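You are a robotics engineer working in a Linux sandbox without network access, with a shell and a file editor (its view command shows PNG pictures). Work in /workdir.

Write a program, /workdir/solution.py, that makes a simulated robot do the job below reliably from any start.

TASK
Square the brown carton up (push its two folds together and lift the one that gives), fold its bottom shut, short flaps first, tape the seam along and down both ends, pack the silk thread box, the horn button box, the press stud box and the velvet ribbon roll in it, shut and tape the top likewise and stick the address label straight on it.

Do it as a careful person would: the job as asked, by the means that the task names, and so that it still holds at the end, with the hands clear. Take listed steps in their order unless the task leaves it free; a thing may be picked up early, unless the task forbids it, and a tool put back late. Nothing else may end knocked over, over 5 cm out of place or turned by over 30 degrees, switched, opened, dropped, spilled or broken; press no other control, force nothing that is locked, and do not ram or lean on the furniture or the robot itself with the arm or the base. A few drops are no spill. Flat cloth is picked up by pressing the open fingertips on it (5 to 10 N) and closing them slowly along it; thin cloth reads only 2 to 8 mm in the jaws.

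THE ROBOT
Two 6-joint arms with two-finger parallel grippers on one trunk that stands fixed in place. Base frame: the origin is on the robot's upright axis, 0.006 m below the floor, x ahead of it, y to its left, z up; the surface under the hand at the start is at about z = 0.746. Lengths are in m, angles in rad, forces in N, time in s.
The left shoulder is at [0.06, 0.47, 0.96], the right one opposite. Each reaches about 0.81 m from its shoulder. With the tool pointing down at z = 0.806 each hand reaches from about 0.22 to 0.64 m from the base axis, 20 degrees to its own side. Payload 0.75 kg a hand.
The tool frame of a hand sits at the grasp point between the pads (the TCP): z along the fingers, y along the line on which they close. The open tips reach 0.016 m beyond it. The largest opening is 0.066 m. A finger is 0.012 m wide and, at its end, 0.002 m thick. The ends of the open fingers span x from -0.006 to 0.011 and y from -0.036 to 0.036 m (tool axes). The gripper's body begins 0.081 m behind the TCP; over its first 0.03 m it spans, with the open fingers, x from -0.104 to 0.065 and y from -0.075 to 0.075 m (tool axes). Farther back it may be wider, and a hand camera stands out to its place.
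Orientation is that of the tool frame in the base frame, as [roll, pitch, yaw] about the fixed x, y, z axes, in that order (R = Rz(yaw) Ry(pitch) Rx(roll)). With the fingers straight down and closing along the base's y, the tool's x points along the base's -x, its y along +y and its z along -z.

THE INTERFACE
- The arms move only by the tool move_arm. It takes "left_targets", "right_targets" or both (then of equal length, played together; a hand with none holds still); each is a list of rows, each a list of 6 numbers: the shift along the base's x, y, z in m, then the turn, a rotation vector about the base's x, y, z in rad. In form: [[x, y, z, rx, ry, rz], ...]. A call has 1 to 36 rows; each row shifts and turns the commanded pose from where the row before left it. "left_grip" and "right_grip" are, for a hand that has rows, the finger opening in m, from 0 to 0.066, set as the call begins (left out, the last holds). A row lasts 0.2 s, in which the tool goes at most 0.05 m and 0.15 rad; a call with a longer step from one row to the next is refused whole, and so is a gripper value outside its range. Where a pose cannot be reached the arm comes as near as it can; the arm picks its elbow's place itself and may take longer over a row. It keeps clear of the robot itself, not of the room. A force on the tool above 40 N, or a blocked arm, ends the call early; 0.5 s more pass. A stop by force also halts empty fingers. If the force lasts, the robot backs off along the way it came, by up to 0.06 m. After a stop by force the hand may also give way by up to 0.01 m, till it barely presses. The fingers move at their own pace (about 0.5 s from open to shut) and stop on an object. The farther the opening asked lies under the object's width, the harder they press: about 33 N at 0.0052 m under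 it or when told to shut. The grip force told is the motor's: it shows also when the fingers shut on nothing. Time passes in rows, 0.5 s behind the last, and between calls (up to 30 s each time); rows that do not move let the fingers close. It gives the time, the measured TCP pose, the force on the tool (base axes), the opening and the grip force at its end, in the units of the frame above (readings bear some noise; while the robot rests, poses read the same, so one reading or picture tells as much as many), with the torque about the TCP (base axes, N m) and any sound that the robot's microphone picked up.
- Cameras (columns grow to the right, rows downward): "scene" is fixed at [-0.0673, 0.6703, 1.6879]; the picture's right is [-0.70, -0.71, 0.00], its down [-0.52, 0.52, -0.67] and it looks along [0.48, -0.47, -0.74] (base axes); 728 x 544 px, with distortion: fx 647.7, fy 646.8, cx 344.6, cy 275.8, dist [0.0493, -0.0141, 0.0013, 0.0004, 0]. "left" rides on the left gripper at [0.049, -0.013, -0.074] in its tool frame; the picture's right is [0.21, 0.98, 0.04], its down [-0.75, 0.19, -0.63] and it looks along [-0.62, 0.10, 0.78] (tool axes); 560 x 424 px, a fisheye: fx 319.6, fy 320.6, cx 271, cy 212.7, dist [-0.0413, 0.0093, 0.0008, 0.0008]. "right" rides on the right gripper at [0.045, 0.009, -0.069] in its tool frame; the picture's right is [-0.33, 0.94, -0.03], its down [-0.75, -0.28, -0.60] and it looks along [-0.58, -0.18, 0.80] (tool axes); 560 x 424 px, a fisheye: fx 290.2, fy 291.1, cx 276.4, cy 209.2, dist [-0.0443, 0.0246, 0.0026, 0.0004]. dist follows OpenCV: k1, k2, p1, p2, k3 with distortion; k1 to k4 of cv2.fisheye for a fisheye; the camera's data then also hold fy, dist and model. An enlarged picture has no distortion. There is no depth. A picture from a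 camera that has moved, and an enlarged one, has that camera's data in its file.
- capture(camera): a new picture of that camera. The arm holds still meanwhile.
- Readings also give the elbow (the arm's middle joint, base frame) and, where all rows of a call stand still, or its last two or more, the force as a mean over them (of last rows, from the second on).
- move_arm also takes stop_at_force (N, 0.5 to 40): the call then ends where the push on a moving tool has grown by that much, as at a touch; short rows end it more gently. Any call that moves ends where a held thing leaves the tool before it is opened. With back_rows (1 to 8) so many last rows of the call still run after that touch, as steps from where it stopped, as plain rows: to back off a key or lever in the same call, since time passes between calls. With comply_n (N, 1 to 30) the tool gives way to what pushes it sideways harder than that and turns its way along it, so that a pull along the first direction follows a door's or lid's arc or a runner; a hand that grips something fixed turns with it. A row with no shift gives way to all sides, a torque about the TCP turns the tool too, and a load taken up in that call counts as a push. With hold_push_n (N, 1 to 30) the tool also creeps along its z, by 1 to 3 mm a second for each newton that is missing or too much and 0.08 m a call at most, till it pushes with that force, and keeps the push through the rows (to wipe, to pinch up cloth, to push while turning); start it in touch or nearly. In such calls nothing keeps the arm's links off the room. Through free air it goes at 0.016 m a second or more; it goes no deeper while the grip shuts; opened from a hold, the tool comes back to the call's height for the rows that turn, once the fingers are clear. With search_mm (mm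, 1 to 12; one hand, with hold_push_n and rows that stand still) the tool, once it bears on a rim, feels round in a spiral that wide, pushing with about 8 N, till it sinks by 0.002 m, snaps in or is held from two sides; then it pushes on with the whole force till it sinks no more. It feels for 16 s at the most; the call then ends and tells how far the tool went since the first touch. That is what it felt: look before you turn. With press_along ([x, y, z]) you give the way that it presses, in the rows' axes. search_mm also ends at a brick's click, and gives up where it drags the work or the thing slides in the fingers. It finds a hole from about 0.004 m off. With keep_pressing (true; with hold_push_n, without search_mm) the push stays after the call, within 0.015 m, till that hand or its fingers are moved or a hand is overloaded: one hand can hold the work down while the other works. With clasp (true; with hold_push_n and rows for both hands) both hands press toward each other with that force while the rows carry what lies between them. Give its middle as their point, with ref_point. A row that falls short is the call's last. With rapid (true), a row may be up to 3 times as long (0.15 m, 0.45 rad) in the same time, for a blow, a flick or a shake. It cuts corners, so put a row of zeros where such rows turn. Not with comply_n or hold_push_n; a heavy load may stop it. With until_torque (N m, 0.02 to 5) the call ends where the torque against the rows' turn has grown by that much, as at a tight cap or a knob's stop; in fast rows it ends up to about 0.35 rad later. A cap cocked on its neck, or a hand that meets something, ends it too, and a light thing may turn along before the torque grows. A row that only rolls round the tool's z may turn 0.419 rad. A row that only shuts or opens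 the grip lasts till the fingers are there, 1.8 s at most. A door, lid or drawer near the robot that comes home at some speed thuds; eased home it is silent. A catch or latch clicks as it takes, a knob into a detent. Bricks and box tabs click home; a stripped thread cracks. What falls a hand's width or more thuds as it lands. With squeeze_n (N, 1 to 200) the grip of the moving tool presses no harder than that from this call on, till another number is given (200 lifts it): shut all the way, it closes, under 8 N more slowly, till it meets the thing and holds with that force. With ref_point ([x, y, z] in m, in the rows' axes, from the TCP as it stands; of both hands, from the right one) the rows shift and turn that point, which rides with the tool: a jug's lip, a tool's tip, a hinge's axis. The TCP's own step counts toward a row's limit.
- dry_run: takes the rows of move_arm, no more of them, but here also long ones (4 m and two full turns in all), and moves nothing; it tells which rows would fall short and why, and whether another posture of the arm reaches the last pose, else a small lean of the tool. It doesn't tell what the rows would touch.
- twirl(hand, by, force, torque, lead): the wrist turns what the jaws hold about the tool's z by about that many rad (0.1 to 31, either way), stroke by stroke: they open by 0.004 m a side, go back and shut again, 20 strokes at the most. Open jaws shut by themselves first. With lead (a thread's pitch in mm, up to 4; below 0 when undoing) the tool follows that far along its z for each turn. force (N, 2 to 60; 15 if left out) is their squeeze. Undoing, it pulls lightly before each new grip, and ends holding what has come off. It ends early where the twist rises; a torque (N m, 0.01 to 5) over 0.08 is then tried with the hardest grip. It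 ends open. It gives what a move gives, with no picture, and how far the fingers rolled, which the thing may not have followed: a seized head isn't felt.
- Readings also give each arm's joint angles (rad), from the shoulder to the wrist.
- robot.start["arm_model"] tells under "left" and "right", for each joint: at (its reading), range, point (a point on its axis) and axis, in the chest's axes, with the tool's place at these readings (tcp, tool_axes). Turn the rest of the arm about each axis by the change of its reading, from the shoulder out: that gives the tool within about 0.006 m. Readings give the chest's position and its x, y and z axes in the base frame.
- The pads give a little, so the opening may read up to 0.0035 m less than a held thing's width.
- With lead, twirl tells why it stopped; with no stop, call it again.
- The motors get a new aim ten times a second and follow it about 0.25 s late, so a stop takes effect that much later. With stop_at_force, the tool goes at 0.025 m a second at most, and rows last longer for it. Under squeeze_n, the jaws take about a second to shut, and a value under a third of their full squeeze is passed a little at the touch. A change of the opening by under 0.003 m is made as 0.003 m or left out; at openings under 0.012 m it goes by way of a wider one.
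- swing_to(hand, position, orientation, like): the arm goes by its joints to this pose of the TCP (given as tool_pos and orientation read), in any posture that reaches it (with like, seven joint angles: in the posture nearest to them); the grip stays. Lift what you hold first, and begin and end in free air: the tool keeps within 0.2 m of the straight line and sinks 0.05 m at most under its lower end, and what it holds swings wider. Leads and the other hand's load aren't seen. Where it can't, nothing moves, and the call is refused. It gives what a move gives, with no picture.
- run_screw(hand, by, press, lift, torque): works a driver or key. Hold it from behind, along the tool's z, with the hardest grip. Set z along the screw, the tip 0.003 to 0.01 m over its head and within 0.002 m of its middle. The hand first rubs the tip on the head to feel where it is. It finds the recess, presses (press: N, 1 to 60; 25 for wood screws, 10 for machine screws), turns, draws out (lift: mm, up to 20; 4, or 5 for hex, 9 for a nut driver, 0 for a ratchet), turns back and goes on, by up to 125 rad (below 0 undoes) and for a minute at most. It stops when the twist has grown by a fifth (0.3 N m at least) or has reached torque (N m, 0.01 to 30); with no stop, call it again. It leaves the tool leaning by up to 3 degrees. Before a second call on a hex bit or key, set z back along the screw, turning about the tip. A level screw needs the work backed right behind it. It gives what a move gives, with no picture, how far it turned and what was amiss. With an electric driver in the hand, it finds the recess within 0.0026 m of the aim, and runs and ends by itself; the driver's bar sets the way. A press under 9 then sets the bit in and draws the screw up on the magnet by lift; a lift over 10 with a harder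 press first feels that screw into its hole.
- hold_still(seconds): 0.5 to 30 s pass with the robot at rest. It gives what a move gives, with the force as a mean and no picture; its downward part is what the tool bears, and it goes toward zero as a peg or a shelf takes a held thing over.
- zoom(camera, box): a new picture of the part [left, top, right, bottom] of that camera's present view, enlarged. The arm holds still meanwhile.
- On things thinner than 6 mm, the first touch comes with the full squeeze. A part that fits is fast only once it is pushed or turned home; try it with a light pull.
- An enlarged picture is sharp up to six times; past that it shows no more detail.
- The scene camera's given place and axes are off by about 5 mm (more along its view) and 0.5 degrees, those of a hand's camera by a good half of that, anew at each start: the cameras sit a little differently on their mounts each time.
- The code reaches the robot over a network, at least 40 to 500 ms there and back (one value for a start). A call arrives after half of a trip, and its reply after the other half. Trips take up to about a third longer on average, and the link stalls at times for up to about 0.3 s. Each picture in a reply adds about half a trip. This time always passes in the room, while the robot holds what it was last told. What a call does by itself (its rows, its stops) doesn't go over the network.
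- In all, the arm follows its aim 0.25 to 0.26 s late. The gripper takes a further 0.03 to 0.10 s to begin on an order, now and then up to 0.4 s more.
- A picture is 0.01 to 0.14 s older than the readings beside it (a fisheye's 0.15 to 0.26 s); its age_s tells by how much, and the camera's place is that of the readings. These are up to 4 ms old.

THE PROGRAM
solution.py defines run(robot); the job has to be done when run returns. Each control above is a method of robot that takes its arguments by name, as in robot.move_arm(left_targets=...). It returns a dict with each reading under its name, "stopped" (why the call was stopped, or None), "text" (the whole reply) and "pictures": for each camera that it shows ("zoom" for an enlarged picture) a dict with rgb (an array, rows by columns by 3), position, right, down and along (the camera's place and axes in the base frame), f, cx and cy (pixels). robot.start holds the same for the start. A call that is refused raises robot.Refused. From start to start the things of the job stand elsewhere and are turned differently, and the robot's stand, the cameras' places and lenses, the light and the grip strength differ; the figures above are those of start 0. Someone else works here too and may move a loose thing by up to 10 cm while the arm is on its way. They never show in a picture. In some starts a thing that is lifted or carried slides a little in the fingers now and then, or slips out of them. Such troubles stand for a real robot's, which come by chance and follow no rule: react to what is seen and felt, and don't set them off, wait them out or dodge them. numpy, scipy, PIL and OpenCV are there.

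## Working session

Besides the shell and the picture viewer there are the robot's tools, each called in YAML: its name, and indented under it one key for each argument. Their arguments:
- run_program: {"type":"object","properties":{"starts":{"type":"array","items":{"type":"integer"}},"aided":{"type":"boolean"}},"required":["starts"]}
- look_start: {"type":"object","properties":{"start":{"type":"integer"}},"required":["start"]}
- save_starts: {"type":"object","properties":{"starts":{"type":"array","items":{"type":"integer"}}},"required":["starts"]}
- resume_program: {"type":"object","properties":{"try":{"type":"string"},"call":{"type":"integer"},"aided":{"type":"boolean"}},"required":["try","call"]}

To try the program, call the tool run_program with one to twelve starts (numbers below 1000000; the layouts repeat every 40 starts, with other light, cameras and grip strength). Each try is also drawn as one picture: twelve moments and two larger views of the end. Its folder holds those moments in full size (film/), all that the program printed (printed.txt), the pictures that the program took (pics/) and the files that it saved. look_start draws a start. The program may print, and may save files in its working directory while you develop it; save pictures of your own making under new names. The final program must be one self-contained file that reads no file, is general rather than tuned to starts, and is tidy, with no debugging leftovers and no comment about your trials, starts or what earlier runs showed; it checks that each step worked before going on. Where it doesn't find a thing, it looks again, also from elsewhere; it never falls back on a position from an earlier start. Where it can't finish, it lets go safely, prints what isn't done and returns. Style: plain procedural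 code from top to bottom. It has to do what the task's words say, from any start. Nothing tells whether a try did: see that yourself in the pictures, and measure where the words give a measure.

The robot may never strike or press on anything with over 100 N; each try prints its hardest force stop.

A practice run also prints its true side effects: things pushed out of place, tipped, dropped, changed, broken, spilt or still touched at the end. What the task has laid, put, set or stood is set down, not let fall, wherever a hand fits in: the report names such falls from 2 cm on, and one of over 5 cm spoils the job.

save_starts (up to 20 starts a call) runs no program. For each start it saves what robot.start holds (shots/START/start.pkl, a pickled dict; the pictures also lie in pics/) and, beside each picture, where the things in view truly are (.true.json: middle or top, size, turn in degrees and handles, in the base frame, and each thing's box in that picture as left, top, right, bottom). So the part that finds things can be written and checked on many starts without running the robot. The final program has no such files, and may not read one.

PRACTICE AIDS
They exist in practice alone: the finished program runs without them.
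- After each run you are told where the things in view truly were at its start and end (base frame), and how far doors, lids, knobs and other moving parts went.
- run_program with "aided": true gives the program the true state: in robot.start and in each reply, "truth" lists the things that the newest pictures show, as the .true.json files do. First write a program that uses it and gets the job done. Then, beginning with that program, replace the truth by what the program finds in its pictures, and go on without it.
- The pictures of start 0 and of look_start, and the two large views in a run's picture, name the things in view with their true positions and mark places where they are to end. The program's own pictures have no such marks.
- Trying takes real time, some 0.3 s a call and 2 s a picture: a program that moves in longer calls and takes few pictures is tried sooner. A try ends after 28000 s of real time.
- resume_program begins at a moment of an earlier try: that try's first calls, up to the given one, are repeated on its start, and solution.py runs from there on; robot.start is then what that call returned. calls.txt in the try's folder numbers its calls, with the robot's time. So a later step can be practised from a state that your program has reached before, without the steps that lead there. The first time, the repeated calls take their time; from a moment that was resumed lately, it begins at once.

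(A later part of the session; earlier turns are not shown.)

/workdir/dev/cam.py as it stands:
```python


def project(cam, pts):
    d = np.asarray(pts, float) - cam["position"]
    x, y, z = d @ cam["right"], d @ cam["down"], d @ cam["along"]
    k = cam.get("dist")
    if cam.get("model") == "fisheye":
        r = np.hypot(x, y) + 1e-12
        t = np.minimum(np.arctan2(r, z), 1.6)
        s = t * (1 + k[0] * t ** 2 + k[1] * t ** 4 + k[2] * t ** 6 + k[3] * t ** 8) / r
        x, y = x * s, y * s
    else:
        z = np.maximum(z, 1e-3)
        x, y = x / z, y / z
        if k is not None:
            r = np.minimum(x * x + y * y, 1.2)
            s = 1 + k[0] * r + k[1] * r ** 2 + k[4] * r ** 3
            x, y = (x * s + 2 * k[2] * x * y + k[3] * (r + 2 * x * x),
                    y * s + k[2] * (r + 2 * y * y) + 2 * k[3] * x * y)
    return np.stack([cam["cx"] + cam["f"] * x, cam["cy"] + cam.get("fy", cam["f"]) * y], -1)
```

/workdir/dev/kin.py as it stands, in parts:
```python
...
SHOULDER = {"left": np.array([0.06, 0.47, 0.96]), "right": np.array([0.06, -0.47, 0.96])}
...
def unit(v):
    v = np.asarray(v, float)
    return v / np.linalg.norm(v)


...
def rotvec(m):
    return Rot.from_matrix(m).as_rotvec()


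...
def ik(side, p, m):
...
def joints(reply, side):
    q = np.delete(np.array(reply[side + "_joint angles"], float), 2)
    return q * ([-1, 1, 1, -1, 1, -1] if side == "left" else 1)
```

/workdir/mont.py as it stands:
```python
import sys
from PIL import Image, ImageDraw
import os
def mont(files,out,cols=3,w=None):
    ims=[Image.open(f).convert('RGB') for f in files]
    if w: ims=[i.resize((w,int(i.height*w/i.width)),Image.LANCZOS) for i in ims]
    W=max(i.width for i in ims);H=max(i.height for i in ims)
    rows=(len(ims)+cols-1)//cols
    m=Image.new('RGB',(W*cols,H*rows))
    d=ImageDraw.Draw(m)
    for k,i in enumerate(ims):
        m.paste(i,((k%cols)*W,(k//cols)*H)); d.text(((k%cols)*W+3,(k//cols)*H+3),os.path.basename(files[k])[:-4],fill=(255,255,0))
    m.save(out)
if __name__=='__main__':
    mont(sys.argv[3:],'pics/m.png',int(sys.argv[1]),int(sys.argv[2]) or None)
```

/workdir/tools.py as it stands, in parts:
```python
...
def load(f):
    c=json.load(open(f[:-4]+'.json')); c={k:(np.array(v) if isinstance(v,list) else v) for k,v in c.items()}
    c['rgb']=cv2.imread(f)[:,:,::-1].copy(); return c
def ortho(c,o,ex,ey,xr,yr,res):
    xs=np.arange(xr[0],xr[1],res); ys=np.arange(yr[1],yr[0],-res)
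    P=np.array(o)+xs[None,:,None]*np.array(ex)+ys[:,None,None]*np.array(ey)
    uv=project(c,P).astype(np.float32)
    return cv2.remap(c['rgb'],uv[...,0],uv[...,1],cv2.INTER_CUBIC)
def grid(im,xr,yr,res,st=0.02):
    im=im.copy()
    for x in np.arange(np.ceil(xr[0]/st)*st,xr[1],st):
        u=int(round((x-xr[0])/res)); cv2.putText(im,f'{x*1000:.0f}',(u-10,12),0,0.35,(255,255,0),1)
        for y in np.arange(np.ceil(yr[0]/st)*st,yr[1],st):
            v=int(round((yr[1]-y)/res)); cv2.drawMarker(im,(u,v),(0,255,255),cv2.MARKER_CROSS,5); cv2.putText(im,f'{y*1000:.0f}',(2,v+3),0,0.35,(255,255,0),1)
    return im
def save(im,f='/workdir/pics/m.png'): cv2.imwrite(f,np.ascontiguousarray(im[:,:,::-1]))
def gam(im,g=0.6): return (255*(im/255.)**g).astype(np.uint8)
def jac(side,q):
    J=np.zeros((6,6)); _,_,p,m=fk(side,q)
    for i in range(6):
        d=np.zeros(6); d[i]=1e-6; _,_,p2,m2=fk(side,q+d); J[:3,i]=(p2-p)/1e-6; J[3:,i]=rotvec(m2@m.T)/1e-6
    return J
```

```bash
cd /workdir; python3 - <<'E'
from tools import *
log=pickle.load(open('runs/004_start4/log.pkl','rb'))
np.set_printoptions(precision=2)
base=set(log[0][3])
for i,(s,p,m,r) in enumerate(log):
    ex={k:r[k] for k in r if k not in base and 'allow' not in k}
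    q=joints(r,s); sol=ik(s,p,m)
    qc=min(sol,key=lambda a:np.abs(a-q).sum()) if sol else q*np.nan
    if ex or r['stopped']: print(i,ex,r['stopped'])
    if i>=50 and i%2: print(i,s,r['time'],q,np.degrees(q-qc),r[s+'_contact_force'],r[s+'_wrist_torque'],((r[s+'_tool_pos']-p)*1000).round(0))
print([t['name'] for t in log[-1][3]['truth']])
E
```

```text
1 {'left_mean force': [4.84, -6.42, 3.33], 'right_mean force': [0.8, 0.72, 2.92]} None
3 {'left_mean force': [4.7, -6.06, 3.05], 'right_mean force': [7.76, -0.24, 0.7]} None
4 {'right hand out of reach, approached as far as the arm can': 'row 10 (row 10: joint 5 at its end (1 is at the shoulder); short by 0.01 m and 0.035 rad)'} None
5 {'left_mean force': [4.55, -6.29, 2.9], 'right_mean force': [-3.76, -4.06, -1.1]} None
7 {'left_mean force': [4.58, -6.42, 2.9], 'right_mean force': [5.58, 5.35, -0.67]} None
9 {'left_mean force': [4.99, -6.35, 2.58], 'right_mean force': [-6.41, 0.2, -3.49]} None
11 {'left_mean force': [4.98, -6.25, 2.6], 'right_mean force': [0.51, -0.33, 3.76]} None
13 {'left_mean force': [4.36, -6.36, 2.58], 'right_mean force': [1.54, 0.47, -4.23]} None
15 {'left_mean force': [4.49, -6.46, 2.61], 'right_mean force': [0.65, -1.16, 2.71]} None
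17 {'left_mean force': [4.22, -6.38, 2.99], 'right_mean force': [-5.3, -0.93, -3.83]} None
19 {'left_mean force': [4.56, -6.07, 3.06], 'right_mean force': [-0.5, -0.95, 2.58]} None
21 {'left_mean force': [4.68, -5.85, 2.79], 'right_mean force': [2.46, 4.43, 0.09]} None
23 {'left_mean force': [4.31, -6.1, 2.63], 'right_mean force': [1.25, 0.46, -4.93]} None
25 {'left_mean force': [4.54, -6.13, 3.42], 'right_mean force': [-5.41, 2.4, -2.88]} None
27 {'left_mean force': [4.55, -6.5, 2.77], 'right_mean force': [-7.15, -2.58, -3.04]} None
29 {'left_mean force': [4.05, -6.32, 2.72], 'right_mean force': [6.68, -2.31, 0.0]} None
31 {'left_mean force': [4.38, -5.83, 2.78], 'right_mean force': [-8.21, 3.28, -0.53]} None
33 {'left_mean force': [4.18, -6.16, 2.7], 'right_mean force': [4.52, -3.56, 3.3]} None
35 {'left_mean force': [4.44, -5.76, 2.86], 'right_mean force': [-6.11, 1.7, -0.25]} None
37 {'left_mean force': [4.42, -5.76, 3.01], 'right_mean force': [-4.62, -3.69, -2.89]} None
39 {'left_mean force': [4.49, -6.1, 2.89], 'right_mean force': [-8.7, -4.55, -4.78]} None
41 {'left_mean force': [4.03, -6.19, 2.96], 'right_mean force': [4.89, 4.24, 2.9]} None
43 {'left_mean force': [4.79, -6.31, 2.5], 'right_mean force': [-6.54, -4.74, -1.48]} None
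45 {'left_mean force': [4.31, -5.92, 2.88], 'right_mean force': [0.66, 0.31, -4.83]} None
47 {'left_mean force': [4.18, -6.37, 3.1], 'right_mean force': [-8.92, -3.54, -3.73]} None
49 {'left_mean force': [4.41, -5.9, 2.81], 'right_mean force': [0.57, 0.83, 2.21]} None
51 {'left_mean force': [3.96, -5.5, -1.4], 'right_mean force': [0.15, 0.73, 2.18]} None
51 left 75.4 [-1.13 -0.14  2.35  0.93  1.12 -1.83] [ 0.02 -0.34 -0.82 -0.13  0.48  1.7 ] [3.6, -5.3, -0.5] [-0.11, 0.08, -0.16] [ 2. -3.  5.]
53 {'left_mean force': [-7.52, 3.38, -2.87], 'right_mean force': [0.02, 1.01, 2.28]} None
53 left 78.6 [-0.51  0.    1.72 -0.24  0.6  -0.42] [-0.01 -0.75  0.48 -0.72  0.25  0.55] [-7.4, 3.7, -2.9] [0.03, 0.06, -0.02] [-4.  0.  3.]
55 {'left_mean force': [7.48, 1.15, 2.14], 'right_mean force': [-0.08, 0.7, 2.31]} None
55 left 82.3 [ 0.29 -0.48  2.2  -0.23  0.68 -0.1 ] [ 0.77  0.39 -0.97 -2.12  0.95  2.11] [8.5, 1.1, 1.8] [0.07, -0.08, 0.02] [2. 0. 4.]
57 {'left_mean force': [-6.47, 4.76, -0.95], 'right_mean force': [0.01, 1.11, 2.32]} None
57 left 85.4 [-0.52 -0.04  2.08  0.95  0.73 -0.58] [ 0.93 -1.3   0.39 -3.12 -0.92  3.24] [-6.5, 5.3, -2.0] [-0.19, -0.05, -0.11] [-3.  3.  3.]
59 {'left_mean force': [-10.52, 2.37, -4.08], 'right_mean force': [0.44, 0.5, 2.42]} None
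59 left 88.3 [-0.24  0.28  1.34  0.55  1.72 -0.35] [ 0.28 -0.59 -0.61 -0.77  0.13  1.42] [-10.2, 1.9, -4.0] [-0.01, -0.21, -0.07] [-0. -0.  5.]
61 {'left_mean force': [2.07, -1.17, 3.48], 'right_mean force': [0.23, 0.96, 2.22]} None
61 left 91.4 [-0.55  0.28  1.55  0.17  1.12 -0.17] [ 0.73 -0.46 -0.87 -1.37  0.72  1.23] [2.0, -1.2, 3.6] [0.14, 0.13, 0.06] [3. 1. 8.]
63 {'left_mean force': [7.31, 0.42, 2.67], 'right_mean force': [0.35, 0.57, 2.03]} None
63 left 94.7 [ 0.19 -0.58  2.43 -0.18  0.43  0.32] [ 1.96  0.68 -1.58 -6.43  1.81  7.09] [7.2, 0.6, 3.2] [-0.02, 0.2, -0.06] [3. 2. 4.]
65 {'left_mean force': [-3.26, 8.31, -2.84], 'right_mean force': [-0.25, 0.82, 2.39]} None
65 left 98.4 [-1.1   0.09  1.68  1.13  1.34 -1.69] [-0.14 -0.7  -0.15 -0.02 -0.09  1.46] [-3.8, 8.9, -2.8] [-0.14, 0.09, -0.16] [-1.  0.  6.]
67 {'left_mean force': [-7.76, -1.0, -1.48], 'right_mean force': [0.38, 0.93, 2.37]} None
67 left 101.5 [ 0.03  0.15  1.71 -0.57  1.13  0.5 ] [ 0.47 -0.59  0.15 -0.93  1.05  0.09] [-7.1, -0.3, -1.4] [0.09, -0.06, 0.08] [-3. -0.  5.]
69 {'left_mean force': [7.88, 0.43, 3.44], 'right_mean force': [0.1, 0.92, 2.36]} None
69 left 103.8 [-0.07 -0.33  1.93 -0.33  0.98 -0.4 ] [ 0.94  1.36 -1.5  -1.23  0.75  0.93] [7.8, -0.1, 3.2] [-0.02, 0.12, -0.05] [6. 2. 2.]
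71 {'left_mean force': [1.31, -0.08, 3.33], 'right_mean force': [0.02, 0.92, 2.12]} None
71 left 106.8 [-1.04 -0.21  2.55  1.4   0.9  -1.83] [ 0.78 -2.97 -0.07 -0.95 -1.22  3.05] [1.2, -0.1, 3.4] [-0.09, 0.13, -0.08] [ 1.  0. 11.]
73 {'left_mean force': [-11.31, 4.39, -6.9], 'right_mean force': [0.27, 0.78, 2.43]} None
73 left 109.7 [-0.39  0.31  1.06  0.18  1.81  0.15] [-0.03  0.46 -2.28 -0.99  1.78 -0.01] [-11.2, 3.9, -7.1] [-0.01, -0.19, 0.0] [-1. -4.  7.]
75 {'left_mean force': [5.09, -7.73, 3.52], 'right_mean force': [-0.24, 1.01, 2.08]} None
75 left 112.6 [-1.04 -0.09  1.7   0.4   1.27 -0.66] [ 0.52  1.47 -1.76 -1.11  0.78  1.32] [6.1, -7.6, 3.7] [0.13, 0.13, 0.03] [ 3. -4. -1.]
77 {'left_mean force': [-7.11, 4.54, -3.66], 'right_mean force': [0.21, 1.1, 1.9]} None
77 left 115.1 [-0.66 -0.01  1.67  0.41  1.2  -1.1 ] [-0.41 -0.62 -0.53 -0.18  1.08  0.87] [-7.2, 4.9, -4.1] [0.12, 0.07, 0.03] [-3. -1.  8.]
79 {'left_mean force': [6.16, -5.32, -0.75], 'right_mean force': [0.22, 0.85, 2.24]} None
79 left 117.6 [-0.8  -0.14  2.2   0.69  1.36 -1.53] [-0.07 -0.44 -1.17 -0.07  0.94  1.99] [7.2, -5.2, -0.2] [-0.21, 0.01, -0.06] [ 2. -2.  8.]
81 {'left_mean force': [-5.49, -2.29, -5.45], 'right_mean force': [-0.05, 0.71, 2.28]} None
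81 left 120.3 [ 0.25 -0.33  1.87 -0.03  1.48  0.13] [ 0.58 -0.29 -1.2  -1.13  1.49  0.57] [-6.3, -2.4, -6.2] [0.12, -0.15, 0.05] [-1. -1.  8.]
83 {'left_mean force': [0.53, -0.47, 3.47], 'right_mean force': [-0.12, 0.93, 2.13]} None
83 left 123.0 [ 0.01 -0.21  2.35  0.58  0.37 -0.15] [ 0.01 -1.64 -1.31 -6.69  1.82  6.47] [0.4, -0.8, 3.1] [0.07, 0.18, 0.06] [ 0. -3. 12.]
85 {'left_mean force': [-10.77, -1.54, -3.92], 'right_mean force': [-0.1, 0.63, 1.78]} None
85 left 125.5 [ 0.08  0.29  1.34 -0.23  1.55  0.55] [ 0.35 -0.05 -0.55 -1.07  1.38 -0.04] [-10.0, -1.0, -4.8] [0.06, -0.22, 0.07] [-2. -2.  4.]
87 {'left_mean force': [10.09, 1.28, 3.27], 'right_mean force': [-0.09, 1.02, 1.96]} None
87 left 127.4 [ 0.15  0.06  1.52 -0.33  1.55  0.43] [ 0.21  1.85 -2.   -1.06  2.01 -0.17] [10.9, 1.5, 3.5] [0.04, 0.15, -0.07] [ 4. -1. -1.]
89 {'left_mean force': [8.28, 0.18, 1.53], 'right_mean force': [-0.03, 0.94, 2.21]} None
89 left 129.9 [-0.08 -0.3   2.23 -0.91  0.92  0.87] [ 0.95  1.26 -1.95  0.16  2.36 -1.13] [7.4, 0.0, 1.4] [0.04, 0.1, -0.16] [4. 1. 4.]
91 {'left_mean force': [-8.78, 1.38, -2.23], 'right_mean force': [-0.3, 0.92, 2.26]} None
91 left 133.4 [-0.14  0.16  1.75  0.39  1.29 -0.75] [-0.1  -0.94 -0.11 -0.59  0.32  0.94] [-8.8, 0.6, -1.5] [-0.11, -0.17, -0.06] [-1. -2.  6.]
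93 {'left_mean force': [-7.98, 6.91, -5.01], 'right_mean force': [0.18, 1.06, 2.32]} None
93 left 136.3 [-0.68  0.22  1.34  0.78  1.65 -0.79] [ 0.32 -0.94  0.25 -0.48 -0.22  1.23] [-7.0, 7.3, -5.2] [-0.12, -0.06, -0.15] [-1.  2.  4.]
95 {'left_mean force': [8.05, -6.05, 2.71], 'right_mean force': [-0.15, 0.57, 2.01]} None
95 left 138.2 [-0.6   0.04  1.67  0.79  1.17 -1.07] [-0.25  1.4  -1.34 -0.56  0.35  1.39] [8.2, -6.8, 2.4] [0.05, 0.12, 0.16] [ 4. -5. -4.]
97 {'left_mean force': [5.0, -3.31, 2.42], 'right_mean force': [-0.04, 0.82, 2.08]} None
97 left 140.9 [-0.62 -0.06  2.02 -0.22  0.46 -0.51] [ 0.5  -0.44 -0.49 -0.69  1.14  0.63] [5.0, -3.5, 1.9] [0.14, 0.17, -0.04] [1. 2. 4.]
99 {'left_mean force': [-4.48, 2.9, -0.23], 'right_mean force': [-0.01, 0.57, 2.05]} None
99 left 144.0 [-0.61  0.07  1.96  0.62  1.37 -1.06] [-0.34 -1.85 -0.26 -0.5   0.67  1.57] [-4.1, 2.8, 0.1] [-0.15, -0.03, -0.05] [-2. -2. 11.]
['brown carton', 'silk thread box', 'brown carton inside', 'horn button box', 'press stud box', 'velvet ribbon roll', 'address label', 'red tape gun', 'brown carton right bottom flap', 'brown carton back bottom flap', 'brown carton right wall', 'brown carton back wall', 'brown carton right top flap', 'brown carton back top flap', 'black project board', 'brown carton front bottom flap']
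```

```bash
cd /workdir; python3 - <<'E'
from tools import *
from scipy.optimize import least_squares
log=pickle.load(open('runs/004_start4/log.pkl','rb'))
np.set_printoptions(precision=2)
for rng_ in (range(51,100,2),range(5,50,2)):
    Q=[];T=[];E=[];JJ=[]
    for i in rng_:
        s,p,m,r=log[i]; q=joints(r,s); J=jac(s,q)
        F=np.r_[r[s+'_mean force'],r[s+'_wrist_torque']]
        M=Rot.from_euler('xyz',r[s+'_orientation']).as_matrix()
        E.append(np.r_[r[s+'_tool_pos']-p,rotvec(M@m.T)]); T.append(J.T@F); JJ.append(J);Q.append(q)
    def res(x): return np.concatenate([np.linalg.solve(J,e-x[:6])-x[6:]*t for J,e,t in zip(JJ,E,T)])
    x=least_squares(res,np.zeros(12)).x
    print(x[:6]*1000,1/x[6:],np.degrees(res(x).reshape(-1,6).std(0)))
    for J,e,t,q in zip(JJ,E,T,Q): print(np.degrees(np.linalg.solve(J,e-x[:6])),t,(e-x[:6])[:3]*1000)
E
```

```text
[  0.48   0.88   8.67  -9.71  -4.14 -10.35] [1161.07  891.58  301.14  224.08 -760.4   -65.65] [0.39 0.88 0.48 0.72 0.54 0.87]
[-0.2   1.47 -0.67  0.21  0.1   0.02] [-0.8   0.23 -1.83  0.54 -1.38  0.06] [ 1.33 -3.7  -3.34]
[-0.57 -0.41  1.51  0.99 -1.03 -1.35] [-0.61  0.53  2.82  0.03  1.62  0.  ] [-4.24 -0.4  -5.98]
[-0.19  0.53  0.54 -0.16 -0.95  0.01] [-0.12 -0.04 -2.43 -0.17 -1.44  0.03] [ 1.75 -0.46 -5.04]
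[ 0.43 -0.16  0.76 -1.46 -0.57  0.84] [ 1.12  0.01  2.38 -0.49  1.17 -0.07] [-3.64  2.04 -6.  ]
[ 0.02 -0.06  0.57 -0.56 -0.53 -0.06] [ 0.96  0.48  2.83 -0.46  1.76 -0.06] [-0.5  -1.31 -3.51]
[ 0.45  0.3  -0.39 -0.74 -0.02  0.03] [ 0.03 -1.44 -1.6   0.17 -0.4  -0.02] [ 2.08  0.36 -0.58]
[ 0.69  1.15 -0.21 -2.5  -0.04  2.83] [-0.26 -0.16 -2.52 -0.11 -1.1   0.04] [ 2.51  0.82 -4.21]
[-0.27  0.18  0.37  0.16  0.15  0.3 ] [ 1.77 -0.19  2.17 -0.83  1.51 -0.02] [-1.46 -0.65 -2.8 ]
[ 0.03 -0.32  1.29 -0.57 -0.58 -0.32] [-1.    0.35  2.43  0.3   1.46 -0.02] [-3.63 -0.93 -3.81]
[ 0.12  1.38 -0.05 -0.05 -0.81 -0.34] [ 0.72 -0.08 -2.6  -0.07 -1.57 -0.01] [ 5.98  0.73 -6.98]
[ 0.37 -0.85  0.02 -0.16 -0.81  0.75] [ 0.11 -0.96 -1.2   0.42  0.19 -0.02] [ 0.28 -0.4   2.44]
[-0.41  0.5  -0.54 -0.54  0.62 -1.2 ] [ 0.29  1.2   3.44 -0.14  2.2  -0.03] [-1.38 -4.8  -1.31]
[ 0.27  2.09 -0.85 -0.71  0.27  0.01] [-0.45 -0.1  -2.8   0.32 -1.76  0.03] [ 2.71 -5.11 -9.97]
[-0.85 -0.05  0.29  0.63  0.58 -0.6 ] [ 0.34  0.82  3.14 -0.4   1.9   0.04] [-3.92 -1.98 -1.12]
[-0.32  1.02 -0.67  0.09  0.37  0.38] [-0.89  0.13 -2.36  0.4  -1.74 -0.02] [ 1.57 -2.98 -1.1 ]
[-0.07 -0.43  0.56 -0.39 -0.13 -0.71] [-0.23  0.69  2.71 -0.05  1.12 -0.03] [-1.77 -2.19 -0.92]
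[-0.87 -0.35 -0.49 -0.44  1.27 -0.52] [-0.14 -1.11 -1.3   0.13 -0.25  0.03] [-0.   -3.85  3.24]
[-0.06  0.05  0.88 -0.58 -0.15 -0.81] [-0.7   0.86  3.24  0.12  1.9  -0.02] [-2.48 -2.65 -4.41]
[-0.22  1.71 -0.29 -0.41  0.29 -0.79] [ 0.48 -0.03 -2.79 -0.21 -1.88  0.02] [ 3.24 -2.34 -9.33]
[ 0.18  1.63 -0.74  0.06  0.45 -0.97] [ 1.15  0.15 -2.41 -0.36 -1.37  0.06] [ 3.96  0.04 -4.91]
[-0.49 -0.06  0.61 -0.04 -0.4  -0.63] [ 0.64  0.67  2.98 -0.41  1.52 -0.01] [-1.55 -3.33 -2.69]
[ 0.07 -0.41  1.31 -0.26 -0.55 -0.24] [ 1.49  0.45  2.77 -0.69  1.86  0.02] [-1.94  1.48 -4.32]
[-0.6   2.23 -0.58  0.33  0.41 -0.21] [-1.33  0.11 -2.68  0.43 -1.81 -0.04] [  3.35  -6.34 -12.51]
[-0.12  0.39  0.16  1.19 -0.09 -1.73] [ 0.19 -0.63 -2.34 -0.04 -0.99  0.02] [ 0.19  0.98 -4.4 ]
[-0.58 -0.54  0.07 -0.19  0.2   0.05] [ 0.49 -0.05  1.51 -0.4   0.85 -0.  ] [-2.12 -2.9   2.57]
[-1.63 -8.79  3.75 36.44 -3.74 -3.9 ] [ -279.77    79.59   276.58  -447.24 -1232.49     4.91] [0.4  0.7  0.58 0.88 0.85 0.88]
[-0.08  0.53 -0.31 -0.19  0.01  0.91] [-0.45 -0.15  0.39 -0.08  0.84 -0.05] [ 1.55 -0.28 -3.19]
[-0.35  0.76  0.88  0.22 -0.5   0.18] [ 0.73  0.13 -2.23 -0.21 -1.35  0.  ] [-2.81 -3.64 -8.66]
[-0.11 -0.16  0.7  -0.37 -0.13  1.13] [ 0.97  0.31  2.19 -0.28  1.25  0.  ] [-1.55 -2.04 -3.97]
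[ 0.42 -0.82  0.34 -1.32 -0.29  1.91] [-0.24 -1.32 -1.29 -0.05 -0.22  0.04] [-0.86  0.16  4.39]
[-0.37  0.57  1.19  0.33 -0.73  0.09] [ 0.27  1.43  1.12  0.35 -0.18  0.03] [ -0.44  -0.92 -10.44]
[-0.81 -0.58  0.17  1.21  1.38 -1.13] [-0.34 -1.   -1.13 -0.01 -0.16 -0.08] [-1.43 -1.45  2.68]
[ 0.63 -0.83  1.13 -0.32 -1.12  1.75] [-0.31  0.16  1.92  0.41  0.78  0.04] [-1.07  1.35 -1.96]
[ 0.49 -0.39  0.93 -2.    0.51  2.2 ] [-0.35 -0.86 -0.47 -0.15  0.41  0.03] [-0.8  -3.1   1.09]
[-0.67  0.31  0.07  1.75 -0.51 -1.63] [ 0.75  0.04 -1.44 -0.13 -0.64 -0.03] [ 0.52 -2.01 -3.58]
[-0.5   1.32  0.09  0.91  0.82 -0.05] [ 0.21  1.25  1.31  0.22 -0.03  0.03] [-2.67  0.23 -8.42]
[-0.14  0.19 -0.11 -0.27  1.17  1.06] [ 0.31  0.43  2.26 -0.23  1.07  0.02] [-3.45  0.12 -1.33]
[-0.49  0.1   0.48  0.83  0.48 -0.08] [-0.16  0.4   2.51 -0.15  1.41 -0.04] [-2.46 -1.89 -4.46]
[-0.76  1.61 -1.02 -1.04  1.75  0.81] [-0.99  0.6  -1.48  0.44 -1.28 -0.03] [ 1.   -2.42 -3.04]
[-0.19 -0.05  0.73  0.01  0.38  1.95] [ 0.67  0.36  2.23 -0.1   1.47 -0.02] [-4.36  0.16 -1.75]
[-0.28  0.96  0.38  0.95 -0.64 -0.23] [-0.49 -0.01 -2.    0.4  -1.06  0.01] [ 3.48 -1.26 -4.64]
[-0.18  0.11  0.02 -0.77  1.59  1.58] [ 0.43  0.15  2.03 -0.33  1.33  0.  ] [-5.45  1.   -2.69]
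[ 0.58 -1.62  1.47 -0.81 -0.4   1.01] [-0.7  -0.    1.85  0.47  0.72 -0.04] [-4.27 -2.91  1.11]
[ 0.66 -0.42  1.45 -0.79 -1.3   1.76] [-0.78  0.42  2.27  0.38  1.47  0.06] [ 0.14  1.69 -2.9 ]
[ 0.18  0.93  0.09 -0.35 -0.14  0.26] [ 0.51  0.11 -2.01 -0.34 -1.11  0.  ] [ 1.77  2.11 -4.98]
[-0.17 -0.56  1.11  0.15 -0.57  0.29] [-0.47  0.55  2.56  0.29  1.4   0.01] [-2.7  -2.66 -1.72]
[-0.14  2.37  0.03  0.03 -0.16  1.15] [ 0.07  1.79  1.07  0.03 -0.27  0.01] [  0.79  -0.72 -17.08]
[-0.04 -0.12  0.59 -1.05 -0.86  1.48] [-0.06  0.87  2.92 -0.08  1.75 -0.04] [ 2.11 -3.45 -1.99]
[-0.18 -0.4  -0.58 -0.92  0.93  1.46] [ 0.18 -0.75 -0.67  0.32  0.    0.  ] [-1.17 -0.93  3.73]
```

```bash
cd /workdir; cat > dev/x0.py <<'E'
import cv2, pickle, os
np.set_printoptions(precision=4,suppress=True,linewidth=200)
S={}
DOWN=np.diag([-1.,1,-1])
D=np.pi/180
def begin(robot):
    S['robot']=robot; S['r']=robot.start; S['log']={}
    for s in SHOULDER: S[s]=pose(s)
    if robot.start['time']>0:
        import glob
        for f in sorted(glob.glob('/workdir/runs/*/cmd.pkl'))[::-1]:
            l=pickle.load(open(f,'rb')); k=key(robot.start)
            if k in l:
                S.update(l[k]); print('cmd restored from',f); break
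        else: print('NO CMD')
def key(r): return (round(r['time'],1),tuple(np.round(r['right_tool_pos'],3)))
def pose(s):
    return np.array(S['r'][s+'_tool_pos']), Rot.from_euler('xyz',S['r'][s+'_orientation']).as_matrix()
def frame(z,x):
    z=unit(z); x=np.array(x,float); x=unit(x-np.dot(x,z)*z); return np.column_stack([x,np.cross(z,x),z])
def framey(z,y):
    z=unit(z); y=np.array(y,float); y=unit(y-np.dot(y,z)*z); return np.column_stack([np.cross(y,z),y,z])
def keep(r):
    S['r']=r
    S['log'][key(r)]={k:v for k,v in S.items() if k not in('robot','r','log')}; pickle.dump(S['log'],open('cmd.pkl','wb'))
def report(r,sides):
    for s in sides:
        a,b=pose(s); p,m=S[s]
        print(s[0].upper(),r['time'],a.round(3),'e',((a-p)*1000).round(0),np.degrees(rotvec(b@m.T)).round(1),'F',r[s+'_contact_force'],'g',r[s+'_grip_width'],r['stopped'] or '',
          *[f'{k}: {v}' for k,v in r.items() if not k.startswith(('left_','right_','chest')) and 'allow' not in k and k not in('stopped','text','time','truth','pictures')])
def path(ways,step=0.03,turn=0.14,**k):
    n=len(next(iter(ways.values()))); rows={s:[] for s in ways}
    for i in range(n):
        d={}
        for s in ways:
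            p,m=ways[s][i]; p0,m0=S[s]; p=p0 if p is None else np.array(p,float); m=m0 if m is None else m
            d[s]=np.r_[p-p0,rotvec(m@m0.T)]; S[s]=(p,m)
        c=max(1,int(np.ceil(max(max(np.linalg.norm(v[:3])/step,np.linalg.norm(v[3:])/turn) for v in d.values()))))
        for s in ways: rows[s]+=[[float(x) for x in d[s]/c]]*c
    N=len(rows[s])
    for i in range(0,N,36):
        r=S['robot'].move_arm(**{s+'_targets':rows[s][i:i+36] for s in ways},**k); S['r']=r
        report(r,ways)
        if r['stopped'] or 'out of reach' in r['text']:
            for s in ways: S[s]=pose(s)
            break
    keep(r)
    return r
def go(s,p=None,m=None,**k): return path({s:[(p,m)]},**k)
def fine(s,p,m=None,n=2,**k):
    m=S[s][1] if m is None else m
    r=go(s,p,m,**k)
    for i in range(n):
        a,b=pose(s)
        if np.linalg.norm(p-a)<0.0015: break
        r=go(s,S[s][0]+p-a,m@b.T@S[s][1])
    return r
def grip(s,w,**k): return path({s:[(None,None)]*3},**{s+'_grip':w},**k)
def swing(s,p,m,**k):
    r=S['robot'].swing_to(hand=s,position=[float(x) for x in p],orientation=[float(x) for x in Rot.from_matrix(m).as_euler('xyz')],**k)
    S[s]=(np.array(p,float),m); keep(r); report(r,[s])
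def zoom(p,half=0.2):
    c=S['cam']; uv=project(c,p); h=half*c['f']/np.dot(np.array(p)-c['position'],c['along'])
    w=h*4/3; u=np.clip(uv[0],w,728-w); v=np.clip(uv[1],h,544-h)
    r=S['robot'].zoom(camera='scene',box=[int(max(0,u-w)),int(max(0,v-h)),int(min(728,u+w)),int(min(544,v+h))]); truth(r); return r
def cap(c='scene'):
    r=S['robot'].capture(camera=c); truth(r); return r
def truth(r=None):
    r=r or S['r']; o='   T '
    T={t['name']:t for t in r.get('truth',[])}; S.setdefault('T',{}).update(T)
    for n in sorted(T):
        t=T[n]
        if 'now' in t: o+=''.join(w[0] for w in n.split()[2:]).upper()+f"={t['now']:.0f} "
        elif n in('brown carton','red tape gun','brown carton inside') or 'tape' in n: o+=f"{n.split()[-1]}{t.get('centre',t.get('top'))} y{t.get('yaw')} t{t.get('tilt')} "
    print(o); return T
E
cat > b.sh <<'E'
cd /workdir; cat dev/kin.py dev/cam.py dev/x0.py dev/t.py > solution.py
E
cat > v.sh <<'E'
cd /workdir; d=$(ls -d runs/* | tail -1); echo $d; python3 mont.py ${1:-3} ${2:-600} $(ls $d/pics/*.png | grep -v 000_)
E
cat > dev/t.py <<'E'
def run(robot):
    begin(robot); S['cam']={k:v for k,v in robot.start['pictures']['scene'].items() if k!='rgb'}
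    go('left',[0.3,0.45,1.05])
    c=S['cam']['position']; s='right'
    p=np.array([0.5,-0.15,0.92]); v=unit(p-c); z=unit(np.cross(v,Z)); 
    out=[]
    for m,g in ((framey(z,v),0.066),(frame(z,v),0.066),(frame(z,v),0.0)):
        go(s,p+z*0.05,m,right_grip=g); zoom(p-z*0.05,0.15); out.append(pose(s))
    pickle.dump(out,open('out.pkl','wb'))
E
sh b.sh
```

```text
(no output)
```

run_program:
  starts: [2,6,8]
  aided: true

```text
start 2: the program ran to its end; ended at 11 s after 7 calls; force stops 0; side effects: none; picture: runs/005_start2/film.png
truly, at the start (base frame, m): brown carton middle [0.424, -0.089, 0.758], turned -90.0 degrees; silk thread box middle [0.288, 0.1, 0.772], turned 90.0 degrees; brown carton inside top [0.38, -0.089, 0.835], turned -90.0 degrees; horn button box middle [0.346, 0.249, 0.771], turned 147.0 degrees; press stud box middle [0.48, 0.257, 0.769], turned -102.0 degrees; velvet ribbon roll middle [0.377, 0.079, 0.77], turned 155.0 degrees; address label middle [0.498, 0.136, 0.832], turned -90.0 degrees; brown carton left bottom flap middle [0.339, -0.059, 0.765], turned to 0.0 degrees (shut 90.0, open 0.0); brown carton front bottom flap middle [0.336, -0.089, 0.758], turned to 0.0 degrees (shut 90.0, open 0.0); brown carton left wall middle [0.424, -0.059, 0.765], turned to 2.0 degrees (shut 90.0, open 0.0); brown carton back bottom flap middle [0.336, -0.239, 0.768], turned to 0.0 degrees (shut 90.0, open 0.0); black project board middle [0.42, -0.164, 0.751], turned -90.0 degrees; brown carton back wall middle [0.425, -0.239, 0.768], turned to 178.0 degrees (shut 90.0, open 0.0); brown carton right bottom flap middle [0.34, -0.269, 0.761], turned to -0.0 degrees (shut 90.0, open 0.0); brown carton left top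 flap middle [0.509, -0.058, 0.765], turned to 0.0 degrees (shut 90.0, open 0.0); brown carton front top flap middle [0.513, -0.088, 0.758], turned to 0.0 degrees (shut 90.0, open 0.0)
truly, at the end (base frame, m): brown carton middle [0.424, -0.089, 0.758], turned -90.0 degrees; silk thread box middle [0.288, 0.1, 0.772], turned 90.0 degrees; brown carton inside top [0.38, -0.089, 0.835], turned -90.0 degrees; horn button box middle [0.346, 0.249, 0.771], turned 147.0 degrees; press stud box middle [0.48, 0.257, 0.769], turned -102.0 degrees; velvet ribbon roll middle [0.377, 0.079, 0.77], turned 155.0 degrees; address label middle [0.498, 0.136, 0.832], turned -90.0 degrees; brown carton back top flap middle [0.514, -0.238, 0.768], turned to 0.0 degrees (shut 90.0, open 0.0); brown carton right top flap middle [0.51, -0.268, 0.761], turned to -0.0 degrees (shut 90.0, open 0.0); brown carton front top flap middle [0.513, -0.088, 0.758], turned to 0.0 degrees (shut 90.0, open 0.0); carton leaflet middle [0.715, -0.154, 0.877], turned -90.0 degrees; brown carton left top flap middle [0.509, -0.058, 0.765], turned to 0.0 degrees (shut 90.0, open 0.0); brown carton back wall middle [0.425, -0.239, 0.768], turned to 178.0 degrees (shut 90.0, open 0.0); black project board middle [0.42, -0.164, 0.751], turned -90.0 degrees; brown carton right wall middle [0.425, -0.269, 0.761], turned to 2.0 degrees (shut 90.0, open 0.0); brown carton left wall middle [0.424, -0.059, 0.765], turned to 2.0 degrees (shut 90.0, open 0.0)
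truly, parts that move: brown carton left bottom flap turns from 90 (shut) to 0 (open) degrees: 0 at the start, 0 to 0 on the way, 0 at the end; brown carton front bottom flap turns from 90 (shut) to 0 (open) degrees: 0 at the start, 0 to 0 on the way, 0 at the end; brown carton left wall turns from 90 (shut) to 0 (open) degrees: 2 at the start, 2 to 2 on the way, 2 at the end; brown carton back bottom flap turns from 90 (shut) to 0 (open) degrees: 0 at the start, 0 to 0 on the way, 0 at the end; brown carton back wall turns from 90 (shut) to 0 (open) degrees: 178 at the start, 178 to 178 on the way, 178 at the end; brown carton right bottom flap turns from 90 (shut) to 0 (open) degrees: -0 at the start, -0 to -0 on the way, -0 at the end; brown carton left top flap turns from 90 (shut) to 0 (open) degrees: 0 at the start, 0 to 0 on the way, 0 at the end; brown carton front top flap turns from 90 (shut) to 0 (open) degrees: 0 at the start, 0 to 0 on the way, 0 at the end
L 2.6 [0.303 0.449 1.053] e [ 3. -1.  3.] [-0.5  0.8 -0.2] F [8.0, -0.7, 4.5] g 0.0659 
R 5.7 [ 0.539 -0.179  0.923] e [-3. -1.  3.] [0.1 1.8 1.3] F [-5.0, -6.2, 2.8] g 0.0659 
   T carton[0.424, -0.089, 0.758] y-90.0 t0 BTF=0 BW=178 FTF=0 inside[0.38, -0.089, 0.835] y-90.0 tNone LTF=0 LW=2 RTF=-0 RW=2 
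R 9.2 [ 0.54  -0.179  0.922] e [-2. -1.  2.] [-1.7  0.1  0.6] F [-4.6, -5.2, 2.9] g 0.0659 
   T carton[0.424, -0.089, 0.758] y-90.0 t0 BTF=0 BW=178 FTF=0 inside[0.38, -0.089, 0.835] y-90.0 tNone LTF=0 LW=2 RTF=-0 RW=2 
R 10.8 [ 0.54  -0.179  0.922] e [-2. -1.  2.] [-1.3  0.   0.5] F [-5.8, -6.7, 3.0] g 0.0 
   T carton[0.424, -0.089, 0.758] y-90.0 t0 BTF=0 BW=178 FTF=0 inside[0.38, -0.089, 0.835] y-90.0 tNone LTF=0 LW=2 RTF=-0 RW=2

start 6: the program ran to its end; ended at 10 s after 7 calls; force stops 0; side effects: none; picture: runs/005_start6/film.png
truly, at the start (base frame, m): silk thread box middle [0.401, 0.124, 0.778], turned -115.0 degrees; brown carton inside top [0.447, -0.066, 0.839], turned -102.0 degrees; horn button box middle [0.43, 0.28, 0.777], turned -110.0 degrees; press stud box middle [0.502, 0.178, 0.774], turned -136.0 degrees; velvet ribbon roll middle [0.483, 0.093, 0.776], turned 31.0 degrees; address label middle [0.612, 0.128, 0.836], turned -102.0 degrees; brown carton back bottom flap middle [0.371, -0.203, 0.772], turned to 0.0 degrees (shut 90.0, open 0.0); brown carton right bottom flap middle [0.369, -0.233, 0.765], turned to -0.0 degrees (shut 90.0, open 0.0); brown carton front bottom flap middle [0.404, -0.056, 0.763], turned to 0.0 degrees (shut 90.0, open 0.0); brown carton left bottom flap middle [0.414, -0.028, 0.769], turned to 0.0 degrees (shut 90.0, open 0.0); brown carton back wall middle [0.458, -0.222, 0.772], turned to 178.0 degrees (shut 90.0, open 0.0); black project board middle [0.469, -0.148, 0.755], turned -102.0 degrees; brown carton right wall middle [0.451, -0.252, 0.765], turned to 2.0 degrees (shut 90.0, open 0.0); brown carton left wall middle [0.497, -0.046, 0.769], turned to 2.0 degrees (shut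 90.0, open 0.0); brown carton back top flap middle [0.545, -0.241, 0.772], turned to 0.0 degrees (shut 90.0, open 0.0); brown carton right top flap middle [0.534, -0.27, 0.765], turned to -0.0 degrees (shut 90.0, open 0.0)
truly, at the end (base frame, m): silk thread box middle [0.401, 0.124, 0.778], turned -115.0 degrees; brown carton inside top [0.447, -0.066, 0.839], turned -102.0 degrees; horn button box middle [0.43, 0.28, 0.777], turned -110.0 degrees; press stud box middle [0.502, 0.178, 0.774], turned -136.0 degrees; velvet ribbon roll middle [0.483, 0.093, 0.776], turned 31.0 degrees; address label middle [0.612, 0.128, 0.836], turned -102.0 degrees; brown carton back top flap middle [0.545, -0.241, 0.772], turned to 0.0 degrees (shut 90.0, open 0.0); brown carton front top flap middle [0.577, -0.095, 0.763], turned to 0.0 degrees (shut 90.0, open 0.0); brown carton back wall middle [0.458, -0.222, 0.772], turned to 178.0 degrees (shut 90.0, open 0.0); black project board middle [0.469, -0.148, 0.755], turned -102.0 degrees; brown carton right top flap middle [0.534, -0.27, 0.765], turned to -0.0 degrees (shut 90.0, open 0.0); brown carton left top flap middle [0.58, -0.065, 0.769], turned to 0.0 degrees (shut 90.0, open 0.0); brown carton right wall middle [0.451, -0.252, 0.765], turned to 2.0 degrees (shut 90.0, open 0.0); brown carton left wall middle [0.497, -0.046, 0.769], turned to 2.0 degrees (shut 90.0, open 0.0); brown carton back bottom flap middle [0.371, -0.203, 0.772], turned to 0.0 degrees (shut 90.0, open 0.0); brown carton front bottom flap middle [0.404, -0.056, 0.763], turned to 0.0 degrees (shut 90.0, open 0.0)
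truly, parts that move: brown carton back bottom flap turns from 90 (shut) to 0 (open) degrees: 0 at the start, 0 to 0 on the way, 0 at the end; brown carton right bottom flap turns from 90 (shut) to 0 (open) degrees: -0 at the start, -0 to -0 on the way, -0 at the end; brown carton front bottom flap turns from 90 (shut) to 0 (open) degrees: 0 at the start, 0 to 0 on the way, 0 at the end; brown carton left bottom flap turns from 90 (shut) to 0 (open) degrees: 0 at the start, 0 to 0 on the way, 0 at the end; brown carton back wall turns from 90 (shut) to 0 (open) degrees: 178 at the start, 178 to 178 on the way, 178 at the end; brown carton right wall turns from 90 (shut) to 0 (open) degrees: 2 at the start, 2 to 2 on the way, 2 at the end; brown carton left wall turns from 90 (shut) to 0 (open) degrees: 2 at the start, 2 to 2 on the way, 2 at the end; brown carton back top flap turns from 90 (shut) to 0 (open) degrees: 0 at the start, 0 to 0 on the way, 0 at the end
L 2.6 [0.301 0.448 1.052] e [ 1. -2.  2.] [-0.6  0.6 -0.1] F [7.0, -1.4, 3.7] g 0.066 
R 5.5 [ 0.544 -0.164  0.918] e [-5. -1. -2.] [-0.6  1.7  1.1] F [-5.8, -6.5, 3.2] g 0.066 
   T BBF=0 BTF=0 BW=178 FBF=0 FTF=0 inside[0.447, -0.066, 0.839] y-102.0 tNone LTF=0 LW=2 RTF=-0 RW=2 
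R 8.6 [ 0.547 -0.164  0.92 ] e [-1. -1.  0.] [-8.7  2.   0.5] F [-5.2, -6.7, 2.2] g 0.066  right hand out of reach, approached as far as the arm can: row 12 (row 12: joint 6 at its end (1 is at the shoulder); short by 0.001 m and 0.14 rad)
   T BBF=0 BTF=0 BW=178 FBF=0 FTF=0 inside[0.447, -0.066, 0.839] y-102.0 tNone LTF=0 LW=2 RTF=-0 RW=2 
R 9.9 [ 0.548 -0.164  0.92 ] e [-1. -1. -0.] [-7.9  2.  -0.1] F [-4.9, -5.5, 3.5] g 0.0  right hand out of reach, approached as far as the arm can: row 1 (row 1: joint 6 at its end (1 is at the shoulder); short by 0.001 m and 0.07 rad)
   T BBF=0 BTF=0 BW=178 FBF=0 FTF=0 inside[0.447, -0.066, 0.839] y-102.0 tNone LTF=0 LW=2 RTF=-0 RW=2

start 8: the program ran to its end; ended at 11 s after 7 calls; force stops 0; side effects: none; picture: runs/005_start8/film.png
truly, at the start (base frame, m): brown carton middle [0.48, -0.12, 0.761], turned -76.0 degrees; silk thread box middle [0.327, 0.023, 0.775], turned 99.0 degrees; brown carton inside top [0.437, -0.131, 0.838], turned -76.0 degrees; horn button box middle [0.332, 0.153, 0.774], turned 88.0 degrees; press stud box middle [0.424, 0.152, 0.772], turned 61.0 degrees; velvet ribbon roll middle [0.431, 0.022, 0.772], turned 29.0 degrees; address label middle [0.527, 0.11, 0.834], turned -83.0 degrees; brown carton front bottom flap middle [0.394, -0.142, 0.761], turned to 0.0 degrees (shut 90.0, open 0.0); brown carton left bottom flap middle [0.391, -0.111, 0.768], turned to 0.0 degrees (shut 90.0, open 0.0); brown carton back bottom flap middle [0.43, -0.287, 0.77], turned to 0.0 degrees (shut 90.0, open 0.0); black project board middle [0.485, -0.198, 0.753], turned -83.0 degrees; brown carton left wall middle [0.473, -0.091, 0.768], turned to 2.0 degrees (shut 90.0,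 open 0.0); brown carton right bottom flap middle [0.441, -0.315, 0.764], turned to -0.0 degrees (shut 90.0, open 0.0); brown carton back wall middle [0.516, -0.266, 0.77], turned to 178.0 degrees (shut 90.0, open 0.0); brown carton right wall middle [0.523, -0.295, 0.764], turned to 2.0 degrees (shut 90.0, open 0.0); label feeder middle [0.553, 0.113, 0.797], turned -83.0 degrees
truly, at the end (base frame, m): brown carton middle [0.48, -0.12, 0.761], turned -76.0 degrees; silk thread box middle [0.327, 0.023, 0.775], turned 99.0 degrees; brown carton inside top [0.437, -0.131, 0.838], turned -76.0 degrees; horn button box middle [0.332, 0.153, 0.774], turned 88.0 degrees; press stud box middle [0.424, 0.152, 0.772], turned 61.0 degrees; velvet ribbon roll middle [0.431, 0.022, 0.772], turned 29.0 degrees; address label middle [0.527, 0.11, 0.834], turned -83.0 degrees; brown carton front top flap middle [0.567, -0.099, 0.761], turned to 0.0 degrees (shut 90.0, open 0.0); brown carton left top flap middle [0.556, -0.071, 0.768], turned to 0.0 degrees (shut 90.0, open 0.0); brown carton left wall middle [0.473, -0.091, 0.768], turned to 2.0 degrees (shut 90.0, open 0.0); brown carton back top flap middle [0.602, -0.245, 0.77], turned to 0.0 degrees (shut 90.0, open 0.0); black project board middle [0.485, -0.198, 0.753], turned -83.0 degrees; brown carton back wall middle [0.516, -0.266, 0.77], turned to 178.0 degrees (shut 90.0, open 0.0); brown carton right top flap middle [0.606, -0.275, 0.764], turned to -0.0 degrees (shut 90.0, open 0.0); brown carton right wall middle [0.523, -0.295, 0.764], turned to 2.0 degrees (shut 90.0, open 0.0); brown carton front bottom flap middle [0.394, -0.142, 0.761], turned to 0.0 degrees (shut 90.0, open 0.0)
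truly, parts that move: brown carton front bottom flap turns from 90 (shut) to 0 (open) degrees: 0 at the start, 0 to 0 on the way, 0 at the end; brown carton left bottom flap turns from 90 (shut) to 0 (open) degrees: 0 at the start, 0 to 0 on the way, 0 at the end; brown carton back bottom flap turns from 90 (shut) to 0 (open) degrees: 0 at the start, 0 to 0 on the way, 0 at the end; brown carton left wall turns from 90 (shut) to 0 (open) degrees: 2 at the start, 2 to 2 on the way, 2 at the end; brown carton right bottom flap turns from 90 (shut) to 0 (open) degrees: -0 at the start, -0 to -0 on the way, -0 at the end; brown carton back wall turns from 90 (shut) to 0 (open) degrees: 178 at the start, 178 to 178 on the way, 178 at the end; brown carton right wall turns from 90 (shut) to 0 (open) degrees: 2 at the start, 2 to 2 on the way, 2 at the end; brown carton left top flap turns from 90 (shut) to 0 (open) degrees: 0 at the start, 0 to 0 on the way, 0 at the end
L 3.0 [0.302 0.449 1.052] e [ 2. -1.  2.] [-1.1  0.2 -0.1] F [7.4, -2.0, 2.3] g 0.0659 
R 6.2 [ 0.545 -0.164  0.919] e [-3. -2. -1.] [-0.5  1.6  1.3] F [-5.3, -6.3, 3.3] g 0.0659 
   T carton[0.48, -0.12, 0.761] y-76.0 t0 BTF=0 BW=178 FBF=0 FTF=0 inside[0.437, -0.131, 0.838] y-76.0 tNone LTF=0 LW=2 RTF=-0 RW=2 
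R 9.3 [ 0.548 -0.163  0.921] e [-0. -1.  1.] [-1.6  0.   0.1] F [-5.7, -7.1, 3.8] g 0.0659 
   T carton[0.48, -0.12, 0.761] y-76.0 t0 BTF=0 BW=178 FBF=0 FTF=0 inside[0.437, -0.131, 0.838] y-76.0 tNone LTF=0 LW=2 RTF=-0 RW=2 
R 10.6 [ 0.548 -0.163  0.921] e [-0. -1.  1.] [-1.4 -0.2 -0.2] F [-4.0, -6.9, 3.7] g 0.0 
   T carton[0.48, -0.12, 0.761] y-76.0 t0 BTF=0 BW=178 FBF=0 FTF=0 inside[0.437, -0.131, 0.838] y-76.0 tNone LTF=0 LW=2 RTF=-0 RW=2
```

```bash
cd /workdir; ls -l --time-style=full-iso runs/*/printed.txt; python3 - <<'E'
from tools import *
rows=[]
for d in sorted(glob.glob('runs/*'))[-3:-1]:
    out=pickle.load(open(d+'/out.pkl','rb')); fs=sorted(glob.glob(d+'/pics/*zoom.png')); ims=[]
    xr=(-0.25,0.03);yr=(-0.13,0.13);res=0.0004
    for i,(f,(p,m)) in enumerate(zip(fs,out)):
        ims.append(grid(gam(ortho(load(f),p,m[:,2],m[:,0 if i==0 else 1],xr,yr,res)),xr,yr,res))
    rows.append(np.hstack(ims))
save(np.vstack(rows))
E
```

```text
-rw-r--r-- 1 agent agent 7799 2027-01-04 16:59:39.514227224 +0000 runs/002_start4/printed.txt
-rw-r--r-- 1 agent agent 3699 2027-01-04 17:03:00.218896497 +0000 runs/003_start14/printed.txt
-rw-r--r-- 1 agent agent    0 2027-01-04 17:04:03.647614223 +0000 runs/004_start4/printed.txt
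-rw-r--r-- 1 agent agent  743 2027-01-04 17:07:58.469386123 +0000 runs/005_start2/printed.txt
-rw-r--r-- 1 agent agent  963 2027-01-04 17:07:56.841386045 +0000 runs/005_start6/printed.txt
-rw-r--r-- 1 agent agent  761 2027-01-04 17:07:57.653386084 +0000 runs/005_start8/printed.txt
```

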